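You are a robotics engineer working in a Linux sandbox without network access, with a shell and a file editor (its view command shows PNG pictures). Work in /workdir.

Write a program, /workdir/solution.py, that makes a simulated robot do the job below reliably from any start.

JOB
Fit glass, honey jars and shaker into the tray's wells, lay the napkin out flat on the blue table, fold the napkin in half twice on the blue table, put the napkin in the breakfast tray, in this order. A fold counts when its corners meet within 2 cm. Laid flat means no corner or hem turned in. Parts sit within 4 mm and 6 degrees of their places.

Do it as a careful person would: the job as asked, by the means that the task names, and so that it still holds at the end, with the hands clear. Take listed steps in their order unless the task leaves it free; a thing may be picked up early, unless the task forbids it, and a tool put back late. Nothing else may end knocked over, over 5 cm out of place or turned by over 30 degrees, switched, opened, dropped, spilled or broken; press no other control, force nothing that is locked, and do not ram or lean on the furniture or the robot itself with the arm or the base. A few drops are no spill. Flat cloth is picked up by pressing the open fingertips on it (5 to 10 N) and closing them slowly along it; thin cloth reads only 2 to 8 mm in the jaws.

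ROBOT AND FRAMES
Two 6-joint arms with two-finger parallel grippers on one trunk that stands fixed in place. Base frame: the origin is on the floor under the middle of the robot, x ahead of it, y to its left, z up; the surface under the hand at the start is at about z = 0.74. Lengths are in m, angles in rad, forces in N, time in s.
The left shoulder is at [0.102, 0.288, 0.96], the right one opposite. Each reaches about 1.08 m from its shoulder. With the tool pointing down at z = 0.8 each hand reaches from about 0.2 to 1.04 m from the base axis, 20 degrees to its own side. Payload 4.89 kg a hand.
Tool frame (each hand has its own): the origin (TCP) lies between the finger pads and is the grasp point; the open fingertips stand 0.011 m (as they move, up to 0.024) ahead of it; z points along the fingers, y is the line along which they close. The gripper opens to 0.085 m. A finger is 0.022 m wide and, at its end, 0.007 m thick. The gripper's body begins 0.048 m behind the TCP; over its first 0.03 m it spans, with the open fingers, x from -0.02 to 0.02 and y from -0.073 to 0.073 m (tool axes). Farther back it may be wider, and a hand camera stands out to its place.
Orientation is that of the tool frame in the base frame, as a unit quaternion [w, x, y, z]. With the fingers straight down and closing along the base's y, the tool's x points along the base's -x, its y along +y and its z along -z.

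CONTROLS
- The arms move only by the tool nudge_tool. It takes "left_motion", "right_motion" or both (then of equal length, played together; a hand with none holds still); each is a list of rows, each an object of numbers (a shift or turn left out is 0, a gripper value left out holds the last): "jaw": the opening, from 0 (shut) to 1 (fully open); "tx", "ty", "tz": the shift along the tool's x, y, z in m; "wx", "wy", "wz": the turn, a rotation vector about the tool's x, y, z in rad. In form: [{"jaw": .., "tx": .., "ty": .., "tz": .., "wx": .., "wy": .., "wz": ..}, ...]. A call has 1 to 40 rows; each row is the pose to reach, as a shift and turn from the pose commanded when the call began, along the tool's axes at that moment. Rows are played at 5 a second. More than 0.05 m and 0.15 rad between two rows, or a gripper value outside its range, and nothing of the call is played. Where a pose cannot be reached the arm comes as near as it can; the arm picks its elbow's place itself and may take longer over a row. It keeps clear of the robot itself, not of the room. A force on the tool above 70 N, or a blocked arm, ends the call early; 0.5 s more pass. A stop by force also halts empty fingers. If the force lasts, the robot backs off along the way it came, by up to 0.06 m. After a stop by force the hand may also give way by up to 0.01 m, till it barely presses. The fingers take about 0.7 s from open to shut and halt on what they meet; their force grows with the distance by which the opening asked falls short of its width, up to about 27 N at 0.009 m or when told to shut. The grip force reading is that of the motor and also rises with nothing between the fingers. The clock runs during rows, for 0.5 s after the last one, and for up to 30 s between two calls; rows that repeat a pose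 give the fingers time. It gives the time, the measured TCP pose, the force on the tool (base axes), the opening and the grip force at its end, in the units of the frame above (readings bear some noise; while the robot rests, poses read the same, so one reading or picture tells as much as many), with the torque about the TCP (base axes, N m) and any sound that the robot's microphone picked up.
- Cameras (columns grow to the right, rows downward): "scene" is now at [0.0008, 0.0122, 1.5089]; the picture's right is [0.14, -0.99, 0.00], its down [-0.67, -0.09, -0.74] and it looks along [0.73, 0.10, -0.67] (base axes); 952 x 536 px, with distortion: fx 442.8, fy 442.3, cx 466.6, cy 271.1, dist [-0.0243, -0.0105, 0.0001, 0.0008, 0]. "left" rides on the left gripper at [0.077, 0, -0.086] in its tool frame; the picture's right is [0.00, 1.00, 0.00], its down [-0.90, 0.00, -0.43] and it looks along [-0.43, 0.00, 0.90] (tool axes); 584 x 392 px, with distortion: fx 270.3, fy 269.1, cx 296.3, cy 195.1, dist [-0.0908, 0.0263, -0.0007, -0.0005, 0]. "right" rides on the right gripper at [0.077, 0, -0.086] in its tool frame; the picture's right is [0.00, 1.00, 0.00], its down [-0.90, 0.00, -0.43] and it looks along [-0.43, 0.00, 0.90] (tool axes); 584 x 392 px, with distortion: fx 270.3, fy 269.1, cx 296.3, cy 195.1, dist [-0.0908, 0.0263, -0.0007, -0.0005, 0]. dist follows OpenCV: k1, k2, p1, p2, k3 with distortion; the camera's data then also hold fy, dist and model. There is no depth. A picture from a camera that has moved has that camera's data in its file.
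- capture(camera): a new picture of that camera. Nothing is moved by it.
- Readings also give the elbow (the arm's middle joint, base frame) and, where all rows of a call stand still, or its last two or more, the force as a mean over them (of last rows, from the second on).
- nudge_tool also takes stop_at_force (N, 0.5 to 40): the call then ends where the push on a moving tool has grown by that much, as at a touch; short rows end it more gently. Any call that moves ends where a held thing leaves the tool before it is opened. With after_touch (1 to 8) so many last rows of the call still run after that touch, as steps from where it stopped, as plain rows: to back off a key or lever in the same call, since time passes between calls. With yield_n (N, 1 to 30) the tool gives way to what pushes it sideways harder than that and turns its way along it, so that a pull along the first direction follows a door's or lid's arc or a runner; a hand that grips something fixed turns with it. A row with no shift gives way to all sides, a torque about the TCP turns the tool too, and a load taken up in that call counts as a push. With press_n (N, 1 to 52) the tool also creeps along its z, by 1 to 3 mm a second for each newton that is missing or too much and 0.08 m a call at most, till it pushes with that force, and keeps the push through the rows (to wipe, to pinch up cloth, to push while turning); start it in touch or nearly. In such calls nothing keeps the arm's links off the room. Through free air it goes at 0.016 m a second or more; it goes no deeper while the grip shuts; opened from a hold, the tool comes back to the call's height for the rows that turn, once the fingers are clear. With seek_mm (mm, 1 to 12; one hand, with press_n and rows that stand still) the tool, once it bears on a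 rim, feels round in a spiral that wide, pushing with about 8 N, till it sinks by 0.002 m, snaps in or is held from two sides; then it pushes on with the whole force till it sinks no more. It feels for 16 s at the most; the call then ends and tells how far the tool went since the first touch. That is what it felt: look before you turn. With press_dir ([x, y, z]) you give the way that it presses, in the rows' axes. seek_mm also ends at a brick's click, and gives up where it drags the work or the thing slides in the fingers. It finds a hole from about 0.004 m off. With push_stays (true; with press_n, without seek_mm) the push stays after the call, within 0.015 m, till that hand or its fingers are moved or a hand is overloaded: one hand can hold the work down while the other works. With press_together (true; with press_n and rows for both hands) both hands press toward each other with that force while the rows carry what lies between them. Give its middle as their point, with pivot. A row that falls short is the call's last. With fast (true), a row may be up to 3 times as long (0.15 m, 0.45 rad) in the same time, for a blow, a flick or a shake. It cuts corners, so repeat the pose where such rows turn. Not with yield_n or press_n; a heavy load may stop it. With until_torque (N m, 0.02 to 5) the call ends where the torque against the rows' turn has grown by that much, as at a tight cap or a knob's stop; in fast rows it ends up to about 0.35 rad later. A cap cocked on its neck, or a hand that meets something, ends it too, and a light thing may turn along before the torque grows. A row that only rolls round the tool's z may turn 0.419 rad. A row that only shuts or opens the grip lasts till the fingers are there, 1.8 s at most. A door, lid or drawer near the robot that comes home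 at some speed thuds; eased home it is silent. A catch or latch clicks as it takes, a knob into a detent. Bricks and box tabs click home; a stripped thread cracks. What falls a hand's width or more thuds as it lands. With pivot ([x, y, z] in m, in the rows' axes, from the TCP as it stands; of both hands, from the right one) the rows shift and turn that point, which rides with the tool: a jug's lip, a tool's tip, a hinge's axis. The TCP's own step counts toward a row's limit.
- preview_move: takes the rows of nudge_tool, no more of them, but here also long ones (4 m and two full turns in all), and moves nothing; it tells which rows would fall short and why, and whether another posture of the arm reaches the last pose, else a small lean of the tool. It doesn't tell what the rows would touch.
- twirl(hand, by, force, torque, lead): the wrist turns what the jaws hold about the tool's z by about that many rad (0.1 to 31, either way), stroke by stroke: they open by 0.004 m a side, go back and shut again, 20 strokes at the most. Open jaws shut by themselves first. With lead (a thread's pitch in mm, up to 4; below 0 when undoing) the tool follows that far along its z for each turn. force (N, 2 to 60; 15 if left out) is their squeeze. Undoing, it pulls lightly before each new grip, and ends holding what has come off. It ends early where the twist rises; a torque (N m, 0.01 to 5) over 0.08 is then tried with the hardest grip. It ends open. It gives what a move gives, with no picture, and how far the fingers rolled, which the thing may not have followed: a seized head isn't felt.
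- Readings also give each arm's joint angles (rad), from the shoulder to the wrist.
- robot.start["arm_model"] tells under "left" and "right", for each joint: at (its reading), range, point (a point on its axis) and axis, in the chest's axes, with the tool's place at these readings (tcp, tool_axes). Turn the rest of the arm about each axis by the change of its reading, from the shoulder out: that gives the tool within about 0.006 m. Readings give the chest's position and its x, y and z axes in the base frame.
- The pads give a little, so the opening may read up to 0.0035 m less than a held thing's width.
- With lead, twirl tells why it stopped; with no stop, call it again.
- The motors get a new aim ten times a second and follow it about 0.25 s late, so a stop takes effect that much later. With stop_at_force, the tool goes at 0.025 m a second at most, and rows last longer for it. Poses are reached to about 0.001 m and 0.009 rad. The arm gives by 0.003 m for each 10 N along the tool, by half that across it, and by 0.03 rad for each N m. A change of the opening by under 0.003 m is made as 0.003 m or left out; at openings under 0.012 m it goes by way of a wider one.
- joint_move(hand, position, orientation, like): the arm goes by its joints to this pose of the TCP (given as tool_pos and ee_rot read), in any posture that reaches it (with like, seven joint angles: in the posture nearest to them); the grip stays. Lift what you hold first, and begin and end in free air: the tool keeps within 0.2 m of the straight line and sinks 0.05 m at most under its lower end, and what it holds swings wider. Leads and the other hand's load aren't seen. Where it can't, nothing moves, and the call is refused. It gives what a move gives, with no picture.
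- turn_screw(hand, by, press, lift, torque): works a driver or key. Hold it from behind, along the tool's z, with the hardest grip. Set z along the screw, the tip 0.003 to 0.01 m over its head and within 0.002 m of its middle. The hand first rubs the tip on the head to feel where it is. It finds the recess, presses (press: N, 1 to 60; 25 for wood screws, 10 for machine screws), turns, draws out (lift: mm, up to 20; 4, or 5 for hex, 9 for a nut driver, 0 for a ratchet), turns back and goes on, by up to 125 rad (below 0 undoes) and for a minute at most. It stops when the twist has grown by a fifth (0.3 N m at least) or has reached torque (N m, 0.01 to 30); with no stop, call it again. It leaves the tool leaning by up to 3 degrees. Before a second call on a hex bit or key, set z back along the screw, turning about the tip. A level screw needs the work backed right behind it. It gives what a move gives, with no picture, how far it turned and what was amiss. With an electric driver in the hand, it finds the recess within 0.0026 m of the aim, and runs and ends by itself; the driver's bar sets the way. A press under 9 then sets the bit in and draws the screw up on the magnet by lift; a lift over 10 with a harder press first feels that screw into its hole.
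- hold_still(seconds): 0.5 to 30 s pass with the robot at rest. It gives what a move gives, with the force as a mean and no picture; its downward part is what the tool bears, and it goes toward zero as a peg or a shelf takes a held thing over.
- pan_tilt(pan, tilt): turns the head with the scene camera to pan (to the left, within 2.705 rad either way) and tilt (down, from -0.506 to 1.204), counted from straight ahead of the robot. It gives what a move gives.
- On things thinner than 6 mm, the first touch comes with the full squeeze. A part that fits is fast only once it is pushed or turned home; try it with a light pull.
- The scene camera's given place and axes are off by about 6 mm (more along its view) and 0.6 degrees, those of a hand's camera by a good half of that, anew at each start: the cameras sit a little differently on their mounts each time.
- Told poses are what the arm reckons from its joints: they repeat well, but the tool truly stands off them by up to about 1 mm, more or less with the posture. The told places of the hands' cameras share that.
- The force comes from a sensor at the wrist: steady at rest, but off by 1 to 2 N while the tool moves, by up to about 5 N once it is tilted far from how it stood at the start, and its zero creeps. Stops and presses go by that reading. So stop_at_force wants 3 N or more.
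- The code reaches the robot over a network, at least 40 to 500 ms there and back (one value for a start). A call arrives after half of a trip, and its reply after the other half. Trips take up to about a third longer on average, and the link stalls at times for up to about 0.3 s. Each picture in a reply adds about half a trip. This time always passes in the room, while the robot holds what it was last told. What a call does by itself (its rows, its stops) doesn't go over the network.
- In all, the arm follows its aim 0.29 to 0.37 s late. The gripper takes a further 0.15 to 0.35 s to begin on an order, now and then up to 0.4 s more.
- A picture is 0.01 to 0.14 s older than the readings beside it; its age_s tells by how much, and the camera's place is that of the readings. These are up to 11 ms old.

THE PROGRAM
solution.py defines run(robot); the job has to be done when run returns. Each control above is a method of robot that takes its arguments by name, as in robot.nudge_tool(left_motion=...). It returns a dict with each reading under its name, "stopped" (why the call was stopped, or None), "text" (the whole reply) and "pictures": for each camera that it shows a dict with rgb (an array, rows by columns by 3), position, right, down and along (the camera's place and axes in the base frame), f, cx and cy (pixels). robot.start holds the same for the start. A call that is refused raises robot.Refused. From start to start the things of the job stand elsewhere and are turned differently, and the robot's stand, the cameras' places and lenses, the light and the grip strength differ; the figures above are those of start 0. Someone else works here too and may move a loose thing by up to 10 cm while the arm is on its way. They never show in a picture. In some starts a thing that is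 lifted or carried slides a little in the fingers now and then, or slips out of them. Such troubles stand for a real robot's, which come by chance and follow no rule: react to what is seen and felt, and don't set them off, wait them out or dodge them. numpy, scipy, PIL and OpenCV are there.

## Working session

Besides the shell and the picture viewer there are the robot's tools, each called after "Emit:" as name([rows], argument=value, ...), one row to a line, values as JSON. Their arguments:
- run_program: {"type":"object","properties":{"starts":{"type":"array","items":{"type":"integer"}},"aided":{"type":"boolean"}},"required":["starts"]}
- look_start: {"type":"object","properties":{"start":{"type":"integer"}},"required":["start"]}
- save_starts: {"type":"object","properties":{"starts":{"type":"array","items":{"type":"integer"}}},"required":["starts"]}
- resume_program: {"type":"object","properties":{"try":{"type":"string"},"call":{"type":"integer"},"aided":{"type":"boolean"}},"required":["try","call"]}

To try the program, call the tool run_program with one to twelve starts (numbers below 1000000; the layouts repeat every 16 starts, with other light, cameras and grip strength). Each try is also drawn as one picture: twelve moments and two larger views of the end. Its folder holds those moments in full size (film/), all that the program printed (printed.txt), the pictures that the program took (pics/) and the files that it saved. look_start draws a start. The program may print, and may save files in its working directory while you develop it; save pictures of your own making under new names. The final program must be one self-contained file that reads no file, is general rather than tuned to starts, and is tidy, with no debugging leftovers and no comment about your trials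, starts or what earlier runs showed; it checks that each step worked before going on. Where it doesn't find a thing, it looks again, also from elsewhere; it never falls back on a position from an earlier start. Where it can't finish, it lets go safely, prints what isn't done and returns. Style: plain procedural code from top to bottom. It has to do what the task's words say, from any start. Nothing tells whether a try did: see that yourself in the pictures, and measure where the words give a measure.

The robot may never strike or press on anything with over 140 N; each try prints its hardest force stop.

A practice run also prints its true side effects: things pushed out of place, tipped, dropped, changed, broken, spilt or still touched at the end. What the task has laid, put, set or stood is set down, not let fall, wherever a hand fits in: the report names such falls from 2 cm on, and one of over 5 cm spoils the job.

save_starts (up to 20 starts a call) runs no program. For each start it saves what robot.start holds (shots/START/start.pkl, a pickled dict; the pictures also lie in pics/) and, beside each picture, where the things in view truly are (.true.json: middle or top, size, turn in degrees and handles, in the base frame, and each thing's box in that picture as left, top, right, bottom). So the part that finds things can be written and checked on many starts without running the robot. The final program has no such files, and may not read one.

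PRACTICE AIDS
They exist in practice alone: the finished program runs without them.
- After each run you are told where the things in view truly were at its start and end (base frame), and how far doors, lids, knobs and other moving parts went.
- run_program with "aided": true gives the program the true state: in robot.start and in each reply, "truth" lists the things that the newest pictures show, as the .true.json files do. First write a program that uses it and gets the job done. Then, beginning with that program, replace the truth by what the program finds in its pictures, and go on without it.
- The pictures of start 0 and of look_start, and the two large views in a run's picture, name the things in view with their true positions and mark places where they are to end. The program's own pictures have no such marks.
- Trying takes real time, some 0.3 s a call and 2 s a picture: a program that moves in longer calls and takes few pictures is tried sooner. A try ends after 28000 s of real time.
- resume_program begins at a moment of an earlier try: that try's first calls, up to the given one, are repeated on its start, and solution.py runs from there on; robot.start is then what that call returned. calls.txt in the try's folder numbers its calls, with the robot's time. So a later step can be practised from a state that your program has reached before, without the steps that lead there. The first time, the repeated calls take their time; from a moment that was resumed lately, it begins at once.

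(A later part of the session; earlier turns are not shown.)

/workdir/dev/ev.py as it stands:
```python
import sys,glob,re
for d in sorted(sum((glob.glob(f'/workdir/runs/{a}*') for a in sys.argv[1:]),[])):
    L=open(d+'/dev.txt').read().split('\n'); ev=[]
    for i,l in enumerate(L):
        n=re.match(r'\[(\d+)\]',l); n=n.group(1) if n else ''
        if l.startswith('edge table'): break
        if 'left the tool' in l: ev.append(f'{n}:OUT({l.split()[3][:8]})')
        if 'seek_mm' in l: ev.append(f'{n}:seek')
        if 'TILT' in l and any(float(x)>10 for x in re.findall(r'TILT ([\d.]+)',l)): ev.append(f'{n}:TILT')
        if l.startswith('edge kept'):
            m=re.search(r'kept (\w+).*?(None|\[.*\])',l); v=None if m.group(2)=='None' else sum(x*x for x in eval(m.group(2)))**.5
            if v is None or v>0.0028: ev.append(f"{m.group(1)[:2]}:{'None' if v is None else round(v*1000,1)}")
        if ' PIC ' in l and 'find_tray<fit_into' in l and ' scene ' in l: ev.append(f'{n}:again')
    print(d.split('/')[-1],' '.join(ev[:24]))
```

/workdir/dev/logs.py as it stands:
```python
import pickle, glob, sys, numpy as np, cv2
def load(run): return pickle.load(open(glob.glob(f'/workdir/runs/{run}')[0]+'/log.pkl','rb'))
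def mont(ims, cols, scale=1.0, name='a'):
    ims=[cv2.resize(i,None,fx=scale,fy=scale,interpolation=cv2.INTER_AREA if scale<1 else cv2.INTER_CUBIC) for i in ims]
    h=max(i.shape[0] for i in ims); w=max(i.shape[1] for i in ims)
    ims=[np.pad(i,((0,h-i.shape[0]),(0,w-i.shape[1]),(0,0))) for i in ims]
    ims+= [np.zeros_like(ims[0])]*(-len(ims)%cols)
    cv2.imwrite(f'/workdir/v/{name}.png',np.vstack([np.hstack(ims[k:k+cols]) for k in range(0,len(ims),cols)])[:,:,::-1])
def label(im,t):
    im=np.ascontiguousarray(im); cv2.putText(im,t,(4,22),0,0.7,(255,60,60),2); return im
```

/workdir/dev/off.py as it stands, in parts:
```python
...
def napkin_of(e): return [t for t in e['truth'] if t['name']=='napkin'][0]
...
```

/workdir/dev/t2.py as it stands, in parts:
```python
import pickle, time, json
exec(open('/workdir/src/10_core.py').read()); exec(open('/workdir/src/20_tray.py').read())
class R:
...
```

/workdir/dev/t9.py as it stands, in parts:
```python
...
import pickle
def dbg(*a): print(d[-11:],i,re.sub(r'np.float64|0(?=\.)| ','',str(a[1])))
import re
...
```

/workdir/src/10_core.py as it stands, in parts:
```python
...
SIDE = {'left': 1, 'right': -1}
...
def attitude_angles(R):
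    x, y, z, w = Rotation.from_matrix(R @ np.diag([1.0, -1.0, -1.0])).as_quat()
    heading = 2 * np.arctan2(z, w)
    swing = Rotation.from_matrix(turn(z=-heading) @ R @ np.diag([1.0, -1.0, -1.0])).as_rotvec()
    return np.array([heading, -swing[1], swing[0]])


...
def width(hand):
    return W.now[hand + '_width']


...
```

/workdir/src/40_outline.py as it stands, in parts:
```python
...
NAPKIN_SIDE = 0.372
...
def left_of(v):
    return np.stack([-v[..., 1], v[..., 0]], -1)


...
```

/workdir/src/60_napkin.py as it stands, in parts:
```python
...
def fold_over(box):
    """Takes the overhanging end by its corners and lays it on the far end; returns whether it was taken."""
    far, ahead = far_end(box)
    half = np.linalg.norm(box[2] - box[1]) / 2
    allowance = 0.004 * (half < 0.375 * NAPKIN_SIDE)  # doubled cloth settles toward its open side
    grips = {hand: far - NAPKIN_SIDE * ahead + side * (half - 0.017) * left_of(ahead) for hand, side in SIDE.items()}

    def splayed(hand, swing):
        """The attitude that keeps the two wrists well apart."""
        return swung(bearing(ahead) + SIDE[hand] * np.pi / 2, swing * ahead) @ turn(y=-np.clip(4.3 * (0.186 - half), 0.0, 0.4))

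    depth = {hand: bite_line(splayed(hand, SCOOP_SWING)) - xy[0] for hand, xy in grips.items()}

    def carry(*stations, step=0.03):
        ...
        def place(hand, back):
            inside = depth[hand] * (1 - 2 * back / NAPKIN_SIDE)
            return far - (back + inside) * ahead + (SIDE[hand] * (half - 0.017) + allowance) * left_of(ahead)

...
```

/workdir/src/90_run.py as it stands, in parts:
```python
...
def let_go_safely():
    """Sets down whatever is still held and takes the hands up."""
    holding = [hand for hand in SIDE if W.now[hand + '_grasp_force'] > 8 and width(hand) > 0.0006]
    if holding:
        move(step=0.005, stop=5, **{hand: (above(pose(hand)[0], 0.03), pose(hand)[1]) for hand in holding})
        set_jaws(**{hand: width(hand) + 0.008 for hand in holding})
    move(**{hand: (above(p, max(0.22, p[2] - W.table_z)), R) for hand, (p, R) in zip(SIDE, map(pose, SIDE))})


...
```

Emit:
run_program(starts=[49,50,51,52,53,54,55,56,57,58,59,60], aided=true)

```text
start 49: the program ran to its end; ended at 349 s after 209 calls; force stops 0; side effects: none; picture: runs/064_start49/film.png
truly, at the start (base frame, m): breakfast tray middle [0.824, 0.42, 0.755], turned -180.0 degrees; juice glass middle [0.888, 0.234, 0.783], turned -92.0 degrees; honey jar middle [0.807, 0.241, 0.77], turned -82.0 degrees; honey jar middle [0.872, 0.114, 0.77], turned -109.0 degrees; salt shaker middle [0.797, 0.173, 0.773], turned -79.0 degrees; napkin middle [0.823, -0.12, 0.759], its own corners [[0.855, -0.084, 0.74], [0.915, -0.179, 0.743], [0.846, -0.227, 0.741], [0.706, -0.003, 0.742]], 25% lying open; blue table top [0.89, 0.1, 0.74], turned 0.0 degrees; breakfast tray top [0.786, 0.42, 0.746], turned -180.0 degrees
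truly, at the end (base frame, m): breakfast tray middle [0.824, 0.42, 0.755], turned -180.0 degrees; juice glass middle [0.945, 0.334, 0.789], turned -88.0 degrees; honey jar middle [0.944, 0.401, 0.776], turned -105.0 degrees; honey jar middle [0.944, 0.464, 0.776], turned -34.0 degrees; salt shaker middle [0.943, 0.519, 0.779], turned 6.0 degrees; napkin middle [0.781, 0.419, 0.748], its own corners [[0.687, 0.331, 0.747], [0.691, 0.331, 0.749], [0.693, 0.327, 0.748], [0.687, 0.33, 0.748]], 25% lying open; blue table top [0.89, 0.1, 0.74], turned 0.0 degrees; breakfast tray top [0.786, 0.42, 0.746], turned -180.0 degrees
truly, parts that move: back right burner knob turns from 0 (shut) to 180 (open) degrees: 0 at the start, 0 to 0 on the way, 0 at the end
items 104; flat 138; fold1 162 [2, 6]; fold2 186 gap 0.010; tray 208 gap 0.007; The job is done.

start 50: the program ran to its end; ended at 352 s after 209 calls; force stops 0; side effects: none; picture: runs/064_start50/film.png
truly, at the start (base frame, m): breakfast tray middle [0.929, 0.425, 0.755], turned -178.0 degrees; juice glass middle [0.927, 0.227, 0.783], turned -107.0 degrees; honey jar middle [0.836, 0.25, 0.77], turned -87.0 degrees; honey jar middle [0.882, 0.143, 0.77], turned -139.0 degrees; salt shaker middle [0.767, 0.15, 0.773], turned -91.0 degrees; napkin middle [0.823, -0.12, 0.759], its own corners [[0.855, -0.084, 0.74], [0.915, -0.179, 0.743], [0.846, -0.227, 0.741], [0.706, -0.003, 0.742]], 25% lying open; blue table top [0.89, 0.1, 0.74], turned 0.0 degrees; breakfast tray top [0.891, 0.424, 0.746], turned -178.0 degrees; back right burner knob middle [0.522, 0.836, 0.869], turned to 0.0 degrees (shut 0.0, open 180.0)
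truly, at the end (base frame, m): breakfast tray middle [0.929, 0.425, 0.755], turned -178.0 degrees; juice glass middle [1.053, 0.343, 0.789], turned -102.0 degrees; honey jar middle [1.049, 0.411, 0.776], turned -121.0 degrees; honey jar middle [1.047, 0.471, 0.776], turned -150.0 degrees; salt shaker middle [1.047, 0.527, 0.779], turned -68.0 degrees; napkin middle [0.888, 0.423, 0.749], its own corners [[0.799, 0.329, 0.747], [0.797, 0.334, 0.749], [0.799, 0.332, 0.749], [0.808, 0.327, 0.748]], 26% lying open; blue table top [0.89, 0.1, 0.74], turned 0.0 degrees; breakfast tray top [0.891, 0.424, 0.746], turned -178.0 degrees
truly, parts that move: back right burner knob turns from 0 (shut) to 180 (open) degrees: 0 at the start, 0 to 0 on the way, 0 at the end
items 103; flat 138; fold1 162 [4, 13]; fold2 186 gap 0.016; tray 208 gap 0.013; The job is done.

start 51: the program ran to its end; ended at 451 s after 243 calls; force stops 0; side effects: none; picture: runs/064_start51/film.png
truly, at the start (base frame, m): breakfast tray middle [0.87, 0.425, 0.755], turned 179.0 degrees; juice glass middle [0.891, 0.237, 0.783], turned -89.0 degrees; honey jar middle [0.82, 0.222, 0.77], turned -90.0 degrees; honey jar middle [0.905, 0.093, 0.77], turned -81.0 degrees; salt shaker middle [0.785, 0.137, 0.773], turned -116.0 degrees; napkin middle [0.823, -0.12, 0.759], its own corners [[0.855, -0.084, 0.74], [0.915, -0.179, 0.743], [0.846, -0.227, 0.741], [0.706, -0.003, 0.742]], 25% lying open; blue table top [0.89, 0.1, 0.74], turned 0.0 degrees; breakfast tray top [0.832, 0.425, 0.746], turned 179.0 degrees
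truly, at the end (base frame, m): breakfast tray middle [0.876, 0.428, 0.755], turned 178.0 degrees; juice glass middle [0.993, 0.337, 0.789], turned -84.0 degrees; honey jar middle [0.996, 0.406, 0.776], turned -135.0 degrees; honey jar middle [0.998, 0.467, 0.776], turned -114.0 degrees; salt shaker middle [1.0, 0.522, 0.779], turned -99.0 degrees; napkin middle [0.834, 0.428, 0.748], its own corners [[0.743, 0.339, 0.747], [0.744, 0.339, 0.751], [0.744, 0.337, 0.75], [0.746, 0.338, 0.748]], 25% lying open; blue table top [0.89, 0.1, 0.74], turned 0.0 degrees; breakfast tray top [0.838, 0.429, 0.746], turned 178.0 degrees
truly, parts that move: back right burner knob turns from 0 (shut) to 180 (open) degrees: 0 at the start, 0 to 0 on the way, 0 at the end
items 137; flat 172; fold1 196 [4, 6]; fold2 220 gap 0.004; tray 242 gap 0.003; The job is done.

start 52: the program ran to its end; ended at 367 s after 208 calls; force stops 0; side effects: none; picture: runs/064_start52/film.png
truly, at the start (base frame, m): breakfast tray middle [0.84, 0.429, 0.755], turned -178.0 degrees; juice glass middle [0.951, 0.233, 0.783], turned -87.0 degrees; honey jar middle [0.777, 0.243, 0.77], turned -84.0 degrees; honey jar middle [0.871, 0.222, 0.77], turned -117.0 degrees; salt shaker middle [0.913, 0.113, 0.773], turned -59.0 degrees; napkin middle [0.823, -0.12, 0.759], its own corners [[0.855, -0.084, 0.74], [0.915, -0.179, 0.743], [0.846, -0.227, 0.741], [0.706, -0.003, 0.742]], 25% lying open; blue table top [0.89, 0.1, 0.74], turned 0.0 degrees; breakfast tray top [0.802, 0.427, 0.746], turned -178.0 degrees; back right burner knob middle [0.522, 0.836, 0.869], turned to 0.0 degrees (shut 0.0, open 180.0)
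truly, at the end (base frame, m): breakfast tray middle [0.84, 0.428, 0.755], turned -178.0 degrees; juice glass middle [0.965, 0.346, 0.789], turned -83.0 degrees; honey jar middle [0.961, 0.412, 0.776], turned -130.0 degrees; honey jar middle [0.959, 0.475, 0.776], turned -43.0 degrees; salt shaker middle [0.957, 0.529, 0.779], turned 32.0 degrees; napkin middle [0.794, 0.425, 0.748], its own corners [[0.701, 0.338, 0.747], [0.704, 0.339, 0.749], [0.703, 0.334, 0.748], [0.704, 0.335, 0.747]], 26% lying open; blue table top [0.89, 0.1, 0.74], turned 0.0 degrees; breakfast tray top [0.802, 0.427, 0.746], turned -178.0 degrees
truly, parts that move: back right burner knob turns from 0 (shut) to 180 (open) degrees: 0 at the start, 0 to 0 on the way, 0 at the end
items 103; flat 137; fold1 161 [4, 6]; fold2 185 gap 0.005; tray 207 gap 0.005; The job is done.

start 53: the program ran to its end; ended at 398 s after 221 calls; force stops 0; side effects: none; picture: runs/064_start53/film.png
truly, at the start (base frame, m): breakfast tray middle [0.819, 0.4, 0.755], turned -180.0 degrees; juice glass middle [0.889, 0.223, 0.783], turned -87.0 degrees; honey jar middle [0.788, 0.22, 0.77], turned -112.0 degrees; honey jar middle [0.849, 0.094, 0.77], turned -98.0 degrees; salt shaker middle [0.916, 0.119, 0.773], turned -112.0 degrees; napkin middle [0.823, -0.12, 0.759], its own corners [[0.855, -0.084, 0.74], [0.915, -0.179, 0.743], [0.846, -0.227, 0.741], [0.706, -0.003, 0.742]], 25% lying open; blue table top [0.89, 0.1, 0.74], turned 0.0 degrees; breakfast tray top [0.781, 0.4, 0.746], turned -180.0 degrees; back right burner knob middle [0.522, 0.836, 0.869], turned to 0.0 degrees (shut 0.0, open 180.0)
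truly, at the end (base frame, m): breakfast tray middle [0.819, 0.4, 0.755], turned -180.0 degrees; juice glass middle [0.94, 0.316, 0.789], turned -71.0 degrees; honey jar middle [0.939, 0.382, 0.776], turned -158.0 degrees; honey jar middle [0.938, 0.444, 0.776], turned -127.0 degrees; salt shaker middle [0.938, 0.499, 0.779], turned -20.0 degrees; napkin middle [0.776, 0.4, 0.748], its own corners [[0.683, 0.314, 0.747], [0.685, 0.312, 0.749], [0.686, 0.309, 0.748], [0.687, 0.312, 0.747]], 26% lying open; blue table top [0.89, 0.1, 0.74], turned 0.0 degrees; breakfast tray top [0.781, 0.4, 0.746], turned -180.0 degrees
truly, parts that move: back right burner knob turns from 0 (shut) to 180 (open) degrees: 0 at the start, 0 to 0 on the way, 0 at the end
items 116; flat 150; fold1 174 [3, 6]; fold2 198 gap 0.007; tray 220 gap 0.006; The job is done.

start 54: the program ran to its end; ended at 401 s after 239 calls; force stops 0; side effects: none; picture: runs/064_start54/film.png
truly, at the start (base frame, m): breakfast tray middle [0.851, 0.406, 0.755], turned -176.0 degrees; juice glass middle [0.912, 0.211, 0.783], turned -95.0 degrees; honey jar middle [0.79, 0.209, 0.77], turned -72.0 degrees; honey jar middle [0.87, 0.121, 0.77], turned -130.0 degrees; salt shaker middle [0.778, 0.119, 0.773], turned -74.0 degrees; napkin middle [0.823, -0.12, 0.759], its own corners [[0.855, -0.084, 0.74], [0.915, -0.179, 0.743], [0.846, -0.227, 0.741], [0.706, -0.003, 0.742]], 25% lying open; blue table top [0.89, 0.1, 0.74], turned 0.0 degrees; breakfast tray top [0.813, 0.404, 0.746], turned -176.0 degrees
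truly, at the end (base frame, m): breakfast tray middle [0.857, 0.411, 0.755], turned -178.0 degrees; juice glass middle [0.982, 0.33, 0.789], turned -90.0 degrees; honey jar middle [0.979, 0.397, 0.776], turned -174.0 degrees; honey jar middle [0.976, 0.457, 0.776], turned -159.0 degrees; salt shaker middle [0.971, 0.514, 0.779], turned 11.0 degrees; napkin middle [0.813, 0.41, 0.749], its own corners [[0.724, 0.319, 0.747], [0.724, 0.318, 0.749], [0.723, 0.317, 0.748], [0.728, 0.319, 0.747]], 26% lying open; blue table top [0.89, 0.1, 0.74], turned 0.0 degrees; breakfast tray top [0.819, 0.409, 0.746], turned -178.0 degrees
truly, parts that move: back right burner knob turns from 0 (shut) to 180 (open) degrees: 0 at the start, 0 to 0 on the way, 0 at the end
items 134; flat 168; fold1 192 [5, 6]; fold2 216 gap 0.006; tray 238 gap 0.005; The job is done.

start 55: the program ran to its end; ended at 380 s after 233 calls; force stops 0; side effects: none; picture: runs/064_start55/film.png
truly, at the start (base frame, m): breakfast tray middle [0.826, 0.418, 0.755], turned 177.0 degrees; juice glass middle [0.902, 0.219, 0.783], turned -95.0 degrees; honey jar middle [0.783, 0.238, 0.77], turned -75.0 degrees; honey jar middle [0.894, 0.091, 0.77], turned -116.0 degrees; salt shaker middle [0.773, 0.12, 0.773], turned -110.0 degrees; napkin middle [0.823, -0.12, 0.759], its own corners [[0.855, -0.084, 0.74], [0.915, -0.179, 0.743], [0.846, -0.227, 0.741], [0.706, -0.003, 0.742]], 25% lying open; blue table top [0.89, 0.1, 0.74], turned 0.0 degrees; breakfast tray top [0.788, 0.419, 0.746], turned 177.0 degrees
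truly, at the end (base frame, m): breakfast tray middle [0.826, 0.418, 0.755], turned 177.0 degrees; juice glass middle [0.944, 0.326, 0.789], turned -89.0 degrees; honey jar middle [0.945, 0.393, 0.776], turned -121.0 degrees; honey jar middle [0.948, 0.454, 0.776], turned -144.0 degrees; salt shaker middle [0.95, 0.51, 0.779], turned -24.0 degrees; napkin middle [0.783, 0.418, 0.748], its own corners [[0.691, 0.33, 0.747], [0.688, 0.333, 0.749], [0.691, 0.329, 0.748], [0.695, 0.329, 0.747]], 26% lying open; blue table top [0.89, 0.1, 0.74], turned 0.0 degrees; breakfast tray top [0.788, 0.42, 0.746], turned 177.0 degrees
truly, parts that move: back right burner knob turns from 0 (shut) to 180 (open) degrees: 0 at the start, 0 to 0 on the way, 0 at the end
items 106; flat 162; fold1 186 [5, 7]; fold2 210 gap 0.010; tray 232 gap 0.008; The job is done.

start 56: the program ran to its end; ended at 357 s after 208 calls; force stops 0; side effects: none; picture: runs/064_start56/film.png
truly, at the start (base frame, m): breakfast tray middle [0.808, 0.419, 0.755], turned 178.0 degrees; juice glass middle [0.947, 0.23, 0.783], turned -97.0 degrees; honey jar middle [0.844, 0.241, 0.77], turned -93.0 degrees; honey jar middle [0.903, 0.112, 0.77], turned -89.0 degrees; salt shaker middle [0.794, 0.163, 0.773], turned -108.0 degrees; napkin middle [0.823, -0.12, 0.759], its own corners [[0.855, -0.084, 0.74], [0.915, -0.179, 0.743], [0.846, -0.227, 0.741], [0.706, -0.003, 0.742]], 25% lying open; blue table top [0.89, 0.1, 0.74], turned 0.0 degrees; breakfast tray top [0.77, 0.42, 0.746], turned 178.0 degrees; burner grate middle [0.684, 0.877, 0.965], turned 0.0 degrees
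truly, at the end (base frame, m): breakfast tray middle [0.808, 0.419, 0.755], turned 178.0 degrees; juice glass middle [0.927, 0.328, 0.789], turned -91.0 degrees; honey jar middle [0.928, 0.395, 0.776], turned -139.0 degrees; honey jar middle [0.929, 0.457, 0.776], turned -14.0 degrees; salt shaker middle [0.931, 0.514, 0.779], turned -28.0 degrees; napkin middle [0.765, 0.417, 0.748], its own corners [[0.671, 0.332, 0.747], [0.671, 0.333, 0.749], [0.673, 0.329, 0.748], [0.673, 0.33, 0.747]], 26% lying open; blue table top [0.89, 0.1, 0.74], turned 0.0 degrees; breakfast tray top [0.77, 0.42, 0.746], turned 178.0 degrees
truly, parts that move: back right burner knob turns from 0 (shut) to 180 (open) degrees: 0 at the start, 0 to 0 on the way, 0 at the end
items 103; flat 137; fold1 161 [5, 6]; fold2 185 gap 0.007; tray 207 gap 0.004; The job is done.

start 57: the program ran to its end; ended at 405 s after 225 calls; force stops 0; side effects: none; picture: runs/064_start57/film.png
truly, at the start (base frame, m): breakfast tray middle [0.835, 0.414, 0.755], turned 178.0 degrees; juice glass middle [0.907, 0.229, 0.783], turned -87.0 degrees; honey jar middle [0.769, 0.229, 0.77], turned -97.0 degrees; honey jar middle [0.925, 0.145, 0.77], turned -122.0 degrees; salt shaker middle [0.882, 0.056, 0.773], turned -97.0 degrees; napkin middle [0.823, -0.12, 0.759], its own corners [[0.855, -0.084, 0.74], [0.915, -0.179, 0.743], [0.846, -0.227, 0.741], [0.706, -0.003, 0.742]], 25% lying open; blue table top [0.89, 0.1, 0.74], turned 0.0 degrees; breakfast tray top [0.797, 0.415, 0.746], turned 178.0 degrees; burner grate middle [0.684, 0.877, 0.965], turned 0.0 degrees
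truly, at the end (base frame, m): breakfast tray middle [0.839, 0.424, 0.755], turned 176.0 degrees; juice glass middle [0.955, 0.33, 0.789], turned -88.0 degrees; honey jar middle [0.959, 0.397, 0.776], turned -144.0 degrees; honey jar middle [0.962, 0.457, 0.776], turned -154.0 degrees; salt shaker middle [0.966, 0.514, 0.779], turned -13.0 degrees; napkin middle [0.796, 0.425, 0.748], its own corners [[0.7, 0.341, 0.747], [0.701, 0.344, 0.749], [0.701, 0.338, 0.748], [0.701, 0.34, 0.747]], 26% lying open; blue table top [0.89, 0.1, 0.74], turned 0.0 degrees; breakfast tray top [0.801, 0.426, 0.746], turned 176.0 degrees
truly, parts that move: back right burner knob turns from 0 (shut) to 180 (open) degrees: 0 at the start, 0 to 0 on the way, 0 at the end
items 120; flat 154; fold1 178 [4, 4]; fold2 202 gap 0.006; tray 224 gap 0.006; The job is done.

start 58: the program ran to its end; ended at 380 s after 221 calls; force stops 0; side effects: none; picture: runs/064_start58/film.png
truly, at the start (base frame, m): breakfast tray middle [0.849, 0.423, 0.755], turned 179.0 degrees; juice glass middle [0.928, 0.219, 0.783], turned -78.0 degrees; honey jar middle [0.786, 0.233, 0.77], turned -89.0 degrees; honey jar middle [0.88, 0.125, 0.77], turned -86.0 degrees; salt shaker middle [0.804, 0.103, 0.773], turned -109.0 degrees; napkin middle [0.823, -0.12, 0.759], its own corners [[0.855, -0.084, 0.74], [0.915, -0.179, 0.743], [0.846, -0.227, 0.741], [0.706, -0.003, 0.742]], 25% lying open; blue table top [0.89, 0.1, 0.74], turned 0.0 degrees; breakfast tray top [0.811, 0.423, 0.746], turned 179.0 degrees
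truly, at the end (base frame, m): breakfast tray middle [0.789, 0.425, 0.755], turned 180.0 degrees; juice glass middle [0.91, 0.339, 0.789], turned -72.0 degrees; honey jar middle [0.909, 0.404, 0.776], turned -135.0 degrees; honey jar middle [0.91, 0.466, 0.776], turned -121.0 degrees; salt shaker middle [0.91, 0.523, 0.779], turned -22.0 degrees; napkin middle [0.745, 0.437, 0.749], its own corners [[0.662, 0.346, 0.747], [0.652, 0.351, 0.749], [0.656, 0.34, 0.747], [0.657, 0.349, 0.747]], 25% lying open; blue table top [0.89, 0.1, 0.74], turned 0.0 degrees; breakfast tray top [0.751, 0.425, 0.746], turned 180.0 degrees
truly, parts that move: back right burner knob turns from 0 (shut) to 180 (open) degrees: 0 at the start, 0 to 0 on the way, 0 at the end
items 111; flat 145; fold1 169 [6, 9]; fold2 198 gap 0.013; tray 220 gap 0.012; The job is done.

start 59: the program ran to its end; ended at 375 s after 211 calls; force stops 0; side effects: none; picture: runs/064_start59/film.png
truly, at the start (base frame, m): breakfast tray middle [0.807, 0.425, 0.755], turned -180.0 degrees; juice glass middle [0.916, 0.215, 0.783], turned -68.0 degrees; honey jar middle [0.751, 0.196, 0.77], turned -76.0 degrees; honey jar middle [0.927, 0.135, 0.77], turned -78.0 degrees; salt shaker middle [0.861, 0.067, 0.773], turned -66.0 degrees; napkin middle [0.823, -0.12, 0.759], its own corners [[0.855, -0.084, 0.74], [0.915, -0.179, 0.743], [0.846, -0.227, 0.741], [0.706, -0.003, 0.742]], 25% lying open; blue table top [0.89, 0.1, 0.74], turned 0.0 degrees; breakfast tray top [0.769, 0.424, 0.746], turned -180.0 degrees
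truly, at the end (base frame, m): breakfast tray middle [0.807, 0.425, 0.755], turned -180.0 degrees; juice glass middle [0.928, 0.339, 0.789], turned -57.0 degrees; honey jar middle [0.927, 0.406, 0.776], turned -116.0 degrees; honey jar middle [0.927, 0.467, 0.776], turned -113.0 degrees; salt shaker middle [0.926, 0.523, 0.779], turned 25.0 degrees; napkin middle [0.764, 0.421, 0.748], its own corners [[0.674, 0.33, 0.747], [0.676, 0.332, 0.75], [0.676, 0.327, 0.748], [0.676, 0.329, 0.747]], 27% lying open; blue table top [0.89, 0.1, 0.74], turned 0.0 degrees; breakfast tray top [0.769, 0.424, 0.746], turned -180.0 degrees
truly, parts that move: back right burner knob turns from 0 (shut) to 180 (open) degrees: 0 at the start, 0 to 0 on the way, 0 at the end
items 106; flat 140; fold1 164 [3, 6]; fold2 188 gap 0.007; tray 210 gap 0.005; The job is done.

start 60: the program ran to its end; ended at 451 s after 238 calls; force stops 0; side effects: none; picture: runs/064_start60/film.png
truly, at the start (base frame, m): breakfast tray middle [0.855, 0.424, 0.755], turned -179.0 degrees; juice glass middle [0.898, 0.229, 0.783], turned -100.0 degrees; honey jar middle [0.807, 0.215, 0.77], turned -91.0 degrees; honey jar middle [0.904, 0.089, 0.77], turned -142.0 degrees; salt shaker middle [0.784, 0.147, 0.773], turned -65.0 degrees; napkin middle [0.823, -0.12, 0.759], its own corners [[0.855, -0.084, 0.74], [0.915, -0.179, 0.743], [0.846, -0.227, 0.741], [0.706, -0.003, 0.742]], 25% lying open; blue table top [0.89, 0.1, 0.74], turned 0.0 degrees; breakfast tray top [0.817, 0.423, 0.746], turned -179.0 degrees
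truly, at the end (base frame, m): breakfast tray middle [0.856, 0.423, 0.755], turned -179.0 degrees; juice glass middle [0.978, 0.338, 0.789], turned -93.0 degrees; honey jar middle [0.977, 0.407, 0.776], turned -108.0 degrees; honey jar middle [0.977, 0.468, 0.776], turned 168.0 degrees; salt shaker middle [0.975, 0.523, 0.779], turned 28.0 degrees; napkin middle [0.813, 0.421, 0.749], its own corners [[0.722, 0.33, 0.747], [0.725, 0.332, 0.75], [0.723, 0.331, 0.749], [0.726, 0.328, 0.748]], 26% lying open; blue table top [0.89, 0.1, 0.74], turned 0.0 degrees; breakfast tray top [0.818, 0.422, 0.746], turned -179.0 degrees
truly, parts that move: back right burner knob turns from 0 (shut) to 180 (open) degrees: 0 at the start, 0 to 0 on the way, 0 at the end
items 128; flat 162; fold1 186 [2, 9]; fold2 215 gap 0.007; tray 237 gap 0.004; The job is done.
```

```bash
cd /workdir; python3 dev/ev.py 064; python3 dev/gap.py 064 | tail -14; cat > dev/sk.py <<'Q'
import sys,glob,re,pickle,numpy as np
WY=dict(glass=[-0.0862],honey=[-0.0191,0.042],salt=[0.097]); out={}
for d in sorted(sum((glob.glob(f'/workdir/runs/{a}*') for a in sys.argv[1:]),[])):
    L=pickle.load(open(d+'/log.pkl','rb')); T=open(d+'/dev.txt').read().split('\n')
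    for i,e in enumerate(L):
        if not e['tag'].startswith('insert_thing'): continue
        k=len(e['state']['filled']); th=[t for t in e['truth'] if 'foot_top_z' in t and 0.76<t['foot_top_z'][0]<0.79]
        tr=[t for t in e['truth'] if t['name']=='breakfast tray' and 'centre' in t]
        if not th or not tr: continue
        est=e['state']['tray']; yaw=est[2]; Rz=np.array([[np.cos(yaw),-np.sin(yaw)],[np.sin(yaw),np.cos(yaw)]])
        well=np.array(tr[0]['centre'][:2])+Rz@[0.12,[-0.0862,-0.0191,0.042,0.097][k]]
        j=[n for n,l in enumerate(T) if f' PIC {i} left insert' in l][0]; seek='seek_mm' in T[j+3]
        out.setdefault(k,[]).append((*((np.array(th[0]['centre'][:2])-well)*1000),th[0]['tilt'],seek,int(d[-2:])))
for k,v in out.items():
    v=np.array(v,float); print(k,len(v),'mean',v[:,:2].mean(0).round(2),'sd',v[:,:2].std(0).round(2),'seeks',[(int(r[4]),round(r[0],1),round(r[1],1),int(r[2])) for r in v if r[3]])
Q
python3 dev/sk.py 041 051 064 | sed 's/np.float64//g'
```

```text
064_start49 
064_start50 
064_start51 36:seek 41:again 65:seek 70:again ho:None 90:again
064_start52 
064_start53 
064_start54 ho:None 55:again 101:seek 106:again
064_start55 
064_start56 
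064_start57 80:seek 85:again 111:seek 116:again
064_start58 
064_start59 
064_start60 36:seek ho:None 78:again 101:seek
064 49  -3  -5   0   2 |   6   5   3  -2   0  -3 |   7   5   3  -2   1  -3 |   4   2   1  -4   0  -4 |  10   7
064 50  -4  -2 -12   6 |   2   4  10  12   4   1 |   2   3  10  12   5   1 |   2   2   7  11   5   2 |  16  13
064 51   3  -2  -5   3 |   2  -1   0   1  -2  -3 |   2  -1   1   1  -1  -4 |   2   0   1   2   0  -1 |   4   3
064 52   1  -4  -4   4 |   5  -2   5  -1   2  -4 |   5  -2   5  -1   2  -5 |   5  -1   4   0   1  -3 |   5   5
064 53  -1  -3  -4   4 |   5   2   2   2  -1  -2 |   5   2   2   2  -1  -2 |   3   1   0   2  -2  -2 |   7   6
064 54   3  -4  -5   3 |   3  -2  -1   3  -3  -3 |   4  -2   0   3  -2  -3 |   1  -1  -1   4  -1   0 |   6   5
064 55  -3  -4  -6   3 |   3   4   5   9   3   3 |   3   4   5   9   3   3 |   4   3   4   7   3   3 |  10   8
064 56  -3  -5  -4   3 |   4   3   1   3  -2   0 |   4   4   1   3  -1   0 |   4   2   3   2   1   0 |   7   4
064 57   0  -4  -3   3 |   5   0   1   1  -1  -2 |   5   0   1   1  -1  -2 |   6   0   4   0   3  -1 |   6   6
064 58  -2  -9   5  -4 |  12   4  -1   5   3  11 |  12   5  -1   6   3  11 |  11   4   2   5   5  10 |  13  12
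064 59   1  -3  -4   4 |   5   0   2  -1  -1  -4 |   6   0   3  -1   0  -4 |   5   0   3   0   2  -2 |   7   5
064 60   2   0  -7   6 |   1  -2   7   0   2  -5 |   1  -2   7   1   3  -5 |   1  -2   4   1   2  -3 |   7   4
mean    -0  -4  -4   3 |   4   1   3   3   0  -1 |   5   1   3   3   1  -1 |   4   1   3   2   2  -0 |   8   7
sd       2   2   4   2 |   3   3   3   4   2   4 |   3   3   3   4   2   4 |   3   2   2   4   2   4 |   3   3
0 32 mean [ 1.23 -0.33] sd [0.72 0.94] seeks [(21, (0.6), (-1.3), 0), (51, (2.1), (-1.2), 1), (60, (1.0), (0.4), 0)]
1 32 mean [ 0.45 -0.71] sd [0.65 0.81] seeks [(51, (1.3), (0.0), 0)]
2 32 mean [ 0.48 -0.36] sd [0.8  1.12] seeks [(17, (0.3), (-1.9), 0), (54, (2.2), (0.8), 0), (57, (1.0), (-0.9), 3), (60, (2.3), (-1.5), 0)]
3 32 mean [0.24 0.77] sd [0.94 1.02] seeks [(23, (-0.9), (2.4), 0), (26, (-0.9), (2.2), 0), (32, (1.3), (1.5), 0), (34, (-0.3), (-0.2), 1), (57, (-1.1), (1.7), 0)]
```

```bash
cd /workdir && cat > dev/f5.py <<'Q'
exec(open('/workdir/dev/off.py').read())
import pickle,glob
rows=[]
for d in sorted(sum((glob.glob(f'/workdir/runs/{a}*') for a in sys.argv[1:]),[])):
    L=pickle.load(open(d+'/log.pkl','rb'))
    C=lambda e: np.array(napkin_of(e)['own_corners'])*1000
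    i0=[i for i,e in enumerate(L) if e['tag'].startswith('look_at_napkin<lay_flat')][-1]
    i1=[i for i,e in enumerate(L) if e['tag'].startswith('follow_far')][0]
    flat=C(L[i0]); near=flat[:,0]<flat[:,0].mean(); left=flat[:,1]>flat[:,1].mean()
    idx=lambda n,l: int(np.flatnonzero((near==n)&(left==l))[0])
    e=C(L[i1-1]); last=L[i1+4]; c=C(last); f=C(L[i1+6]); row=[]
    for hand,l in (('left',True),('right',False)):
        N,F=idx(True,l),idx(False,l)
        w,x,y,z=last['now'][hand+'_ee_rot']; R=Rotation.from_quat([x,y,z,w]).as_matrix(); tip=(np.array(last['now'][hand+'_tool_pos'])+0.0245*R[:,2])*1000
        row+=[flat[F,0]-flat[N,0], e[F,0]-372-579, e[N,0]-579, e[N,2]-740, (c[N]-tip)@-R[:,2], tip[0]-c[F,0], f[F,0]-c[F,0], f[N,0]-c[N,0], f[N,0]-f[F,0]]
    rows.append(row); print(d[-2:],' '.join('%4d'%round(x)+(' |' if i==8 else '') for i,x in enumerate(row)))
print('mn',' '.join('%4.0f'%x+(' |' if i==8 else '') for i,x in enumerate(np.mean(rows,0))))
Q
echo "len farerr nearx nearz bite tip-far farmove nearmove result"; python3 dev/f5.py 064
```

```text
len farerr nearx nearz bite tip-far farmove nearmove result
49  374    7    5   -5   15  -26    0   21    0 |  376    6    4   -6   16  -27    0   20   -3
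50  374    6    6   -4   13  -30    2   16  -12 |  377    8    5   -8   15  -28    0   20   -4
51  374    7    5   -2   13  -27    1   19   -5 |  375    0   -1   -8   18  -27    4   29    3
52  374    6    6   -5   16  -27    0   19   -4 |  376    4    2   -7   16  -30    4   30    1
53  374    9    7   -1    9  -25    0   18   -4 |  375    5    4   -7   16  -26    0   20   -1
54  373    6    5   -5   16  -29    1   20   -5 |  378    6    2   -5   18  -24    1   23    3
55  374   11    9    2   10  -27    1   19   -6 |  376    7    4   -4   17  -28    0   20   -3
56  374    7    6   -4   13  -27    1   20   -4 |  377    7    5   -7   15  -28    0   20   -3
57  374    5    3    0   15  -28    1   21   -3 |  377    5    3   -8   18  -27    0   22    0
58  374    0    2  -11   24  -27    3   28    5 |  375    6    7   -9   21  -28    3   23   -2
59  374    8    7   -4   14  -28    1   19   -4 |  377    3    1   -8   19  -29    5   29    1
60  372    8    6   -3   12  -28    1   19   -7 |  378    6    0   -4   19  -27    6   29    2
mn  374    7    6   -4   14  -27    1   20   -4 |  376    5    3   -7   17  -27    2   24   -0
```

```bash
cd /workdir && python3 - <<'Q'
import re
def sub(p,pairs):
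    s=open(p).read()
    for a,b in pairs:
        assert s.count(a)==1,(p,a,s.count(a)); s=s.replace(a,b)
    open(p,'w').write(s)
sub('src/60_napkin.py',[
("""    allowance = 0.004 * (half < 0.375 * NAPKIN_SIDE)  # doubled cloth settles toward its open side
""","""    # a single layer settles a little short, a doubled one toward its open side
    longer, aside = (0.002, 0.0) if half > 0.375 * NAPKIN_SIDE else (0.0, 0.004)
"""),
("return far - (back + inside) * ahead + (SIDE[hand] * (half - 0.017) + allowance) * left_of(ahead)",
 "return far + (longer - back - inside) * ahead + (SIDE[hand] * (half - 0.017) + aside) * left_of(ahead)"),
])
sub('src/10_core.py',[("    x, y, z, w = Rotation.from_matrix(R @ np.diag([1.0, -1.0, -1.0])).as_quat()\n","    z, w = Rotation.from_matrix(R @ np.diag([1.0, -1.0, -1.0])).as_quat()[2:]\n")])
sub('src/90_run.py',[("> 8 and width(hand) > 0.0006]","> 8 and 0.0006 < width(hand) < 0.07]")])
Q
python3 dev/final.py; awk 'length>130{print FILENAME":"FNR": "$0}' src/*.py | grep -v "dbg(" | sed 's/^src\///'
```

```text
unused []
undefined []
W odd {}
1437 lines; longest 155 over 130: 24
10_core.py:332:                 curves.append(edge_line(view, view.light, p + R @ [0.011, *start], p + R @ [0.011, *end], R @ [0, *higher], count))
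10_core.py:336:         return sum((sample(view.light, project(view, 2 * shifted - points)) - sample(view.light, project(view, 3 * points - 2 * shifted))).mean()
20_tray.py:15:     return (view.rgb[..., 1] > 1.75 * view.rgb[..., 2]) & (view.rgb[..., 0] > 0.92 * view.rgb[..., 1]) & (view.rgb[..., 1] > 0.66 * view.rgb[..., 0])
20_tray.py:26:     blue = cv2.morphologyEx((seen_from_above(view, is_blue(view) & (view.warmth < -0.22), cells) > 0.5).astype(np.uint8), cv2.MORPH_OPEN, np.ones((3, 3)))
20_tray.py:143:     if not (move(left=[station(-0.012 * way, 0.16), station(-0.012 * way, 0.05)]) or move(left=station(-0.012 * way, 0.017), stop=6)):
30_items.py:57:     cap = [sample(view.light, project(view, feet[:, None] + r * spokes + SHAPE[kind][1] * axes[:, 2])) for r in (0.0052, 0.003, 0.0074)]
30_items.py:125:     return np.concatenate([np.array(np.meshgrid(*[np.linspace(*span, 4) for span in box])).reshape(3, -1).T for box in gripper_boxes(opening)])
30_items.py:172:     body = np.r_[gripper_points(2 * radius) @ R.T + held_at * UP, np.c_[radius * direction(np.arange(16) * np.pi / 8), np.zeros(16)]]
30_items.py:255:     legs = [[(point, arm_sweep(foot, point) @ start) for point in low], [(high[0], arm_sweep(foot, high[0]) @ start), (high[1], R)]]
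30_items.py:278:         move(step=0.026, left=[(above(xy, clear_of_wells + 0.02) - R @ grip.foot, R) for xy in (foot_in_hand(grip), waiting_place(well))])
40_outline.py:19:     yellow = cv2.morphologyEx((seen_from_above(view, is_yellow(view), cells, height) > 0.5).astype(np.uint8), cv2.MORPH_OPEN, np.ones((3, 3)))
40_outline.py:92:         flaw = abs(ahead[1] @ back[1]) / 0.25 + np.linalg.norm(outline - tip, axis=1).min() / 0.003 + max(ahead[2], back[2]) / 0.001 + shading / 0.06
40_outline.py:93:         free = [0.005 + 0.001 * np.r_[abs(cross(line[1], run - line[0])) > 0.004, True].argmax() for run, line in zip(runs, lines)]
50_handling.py:31:     return play({hand: [(middle + np.r_[shift, 0] + turn(z=angle) @ (pose(hand)[0] - middle), turn(z=angle) @ pose(hand)[1], opening)
50_handling.py:65:     """Lifts drooping cloth at the table's near edge with the lower finger, then shuts on it; places holds each hand's y and attitude."""
50_handling.py:69:         return [(tips_at([x - away, y], height, R, opening)[0] - opening / 2 * lower, R, opening) for away, height, opening in stations]
50_handling.py:72:             or move(step=0.012, **{hand: route(hand, (0, -0.034, 0.06), (0, -0.022, 0.06), (0.004, -0.014, 0.06), (0.007, -0.006, 0.06),
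60_napkin.py:12:     """A place on the free part of the table: x from its near edge, y from a line as nearly ahead of the robot as there is room for."""
60_napkin.py:131:     move(**{hand: (*tips_at(c.tip + [0, 0.04 * SIDE[hand]], 0.16, corner_attitude(hand, c, way)), FULL_OPEN) for hand, c in corners.items()})
60_napkin.py:251:         cloth = cv2.morphologyEx((seen_from_above(view, is_yellow(view), cells, 0.002) > 0.5).astype(np.uint8), cv2.MORPH_OPEN, np.ones((3, 3)))
60_napkin.py:282:         return move(step=step, **{hand: [tips_at(place(hand, back), height, splayed(hand, swing)) for back, height, swing in stations]
60_napkin.py:329:     move(step=0.025, left=[station(grip + [0.01, 0.0], 0.06, 0.0, 0.9), station(grip + [0.07, 0.12], 0.08, -0.8, 0.8), in_tray(-0.22, 0.08, 0.8)])
60_napkin.py:339:     return along.min() > -TRAY_SIZE[0] / 2 and along.max() < WELL_ROW - 0.03 and abs(across).max() < TRAY_SIZE[1] / 2 - TRAY_WALL / 2
90_run.py:7:     move(right=(above([0.68, -0.15], 0.28), attitude(np.pi), FULL_OPEN), left=(above([0.68, 0.3], 0.28), attitude(np.pi), FULL_OPEN))
```

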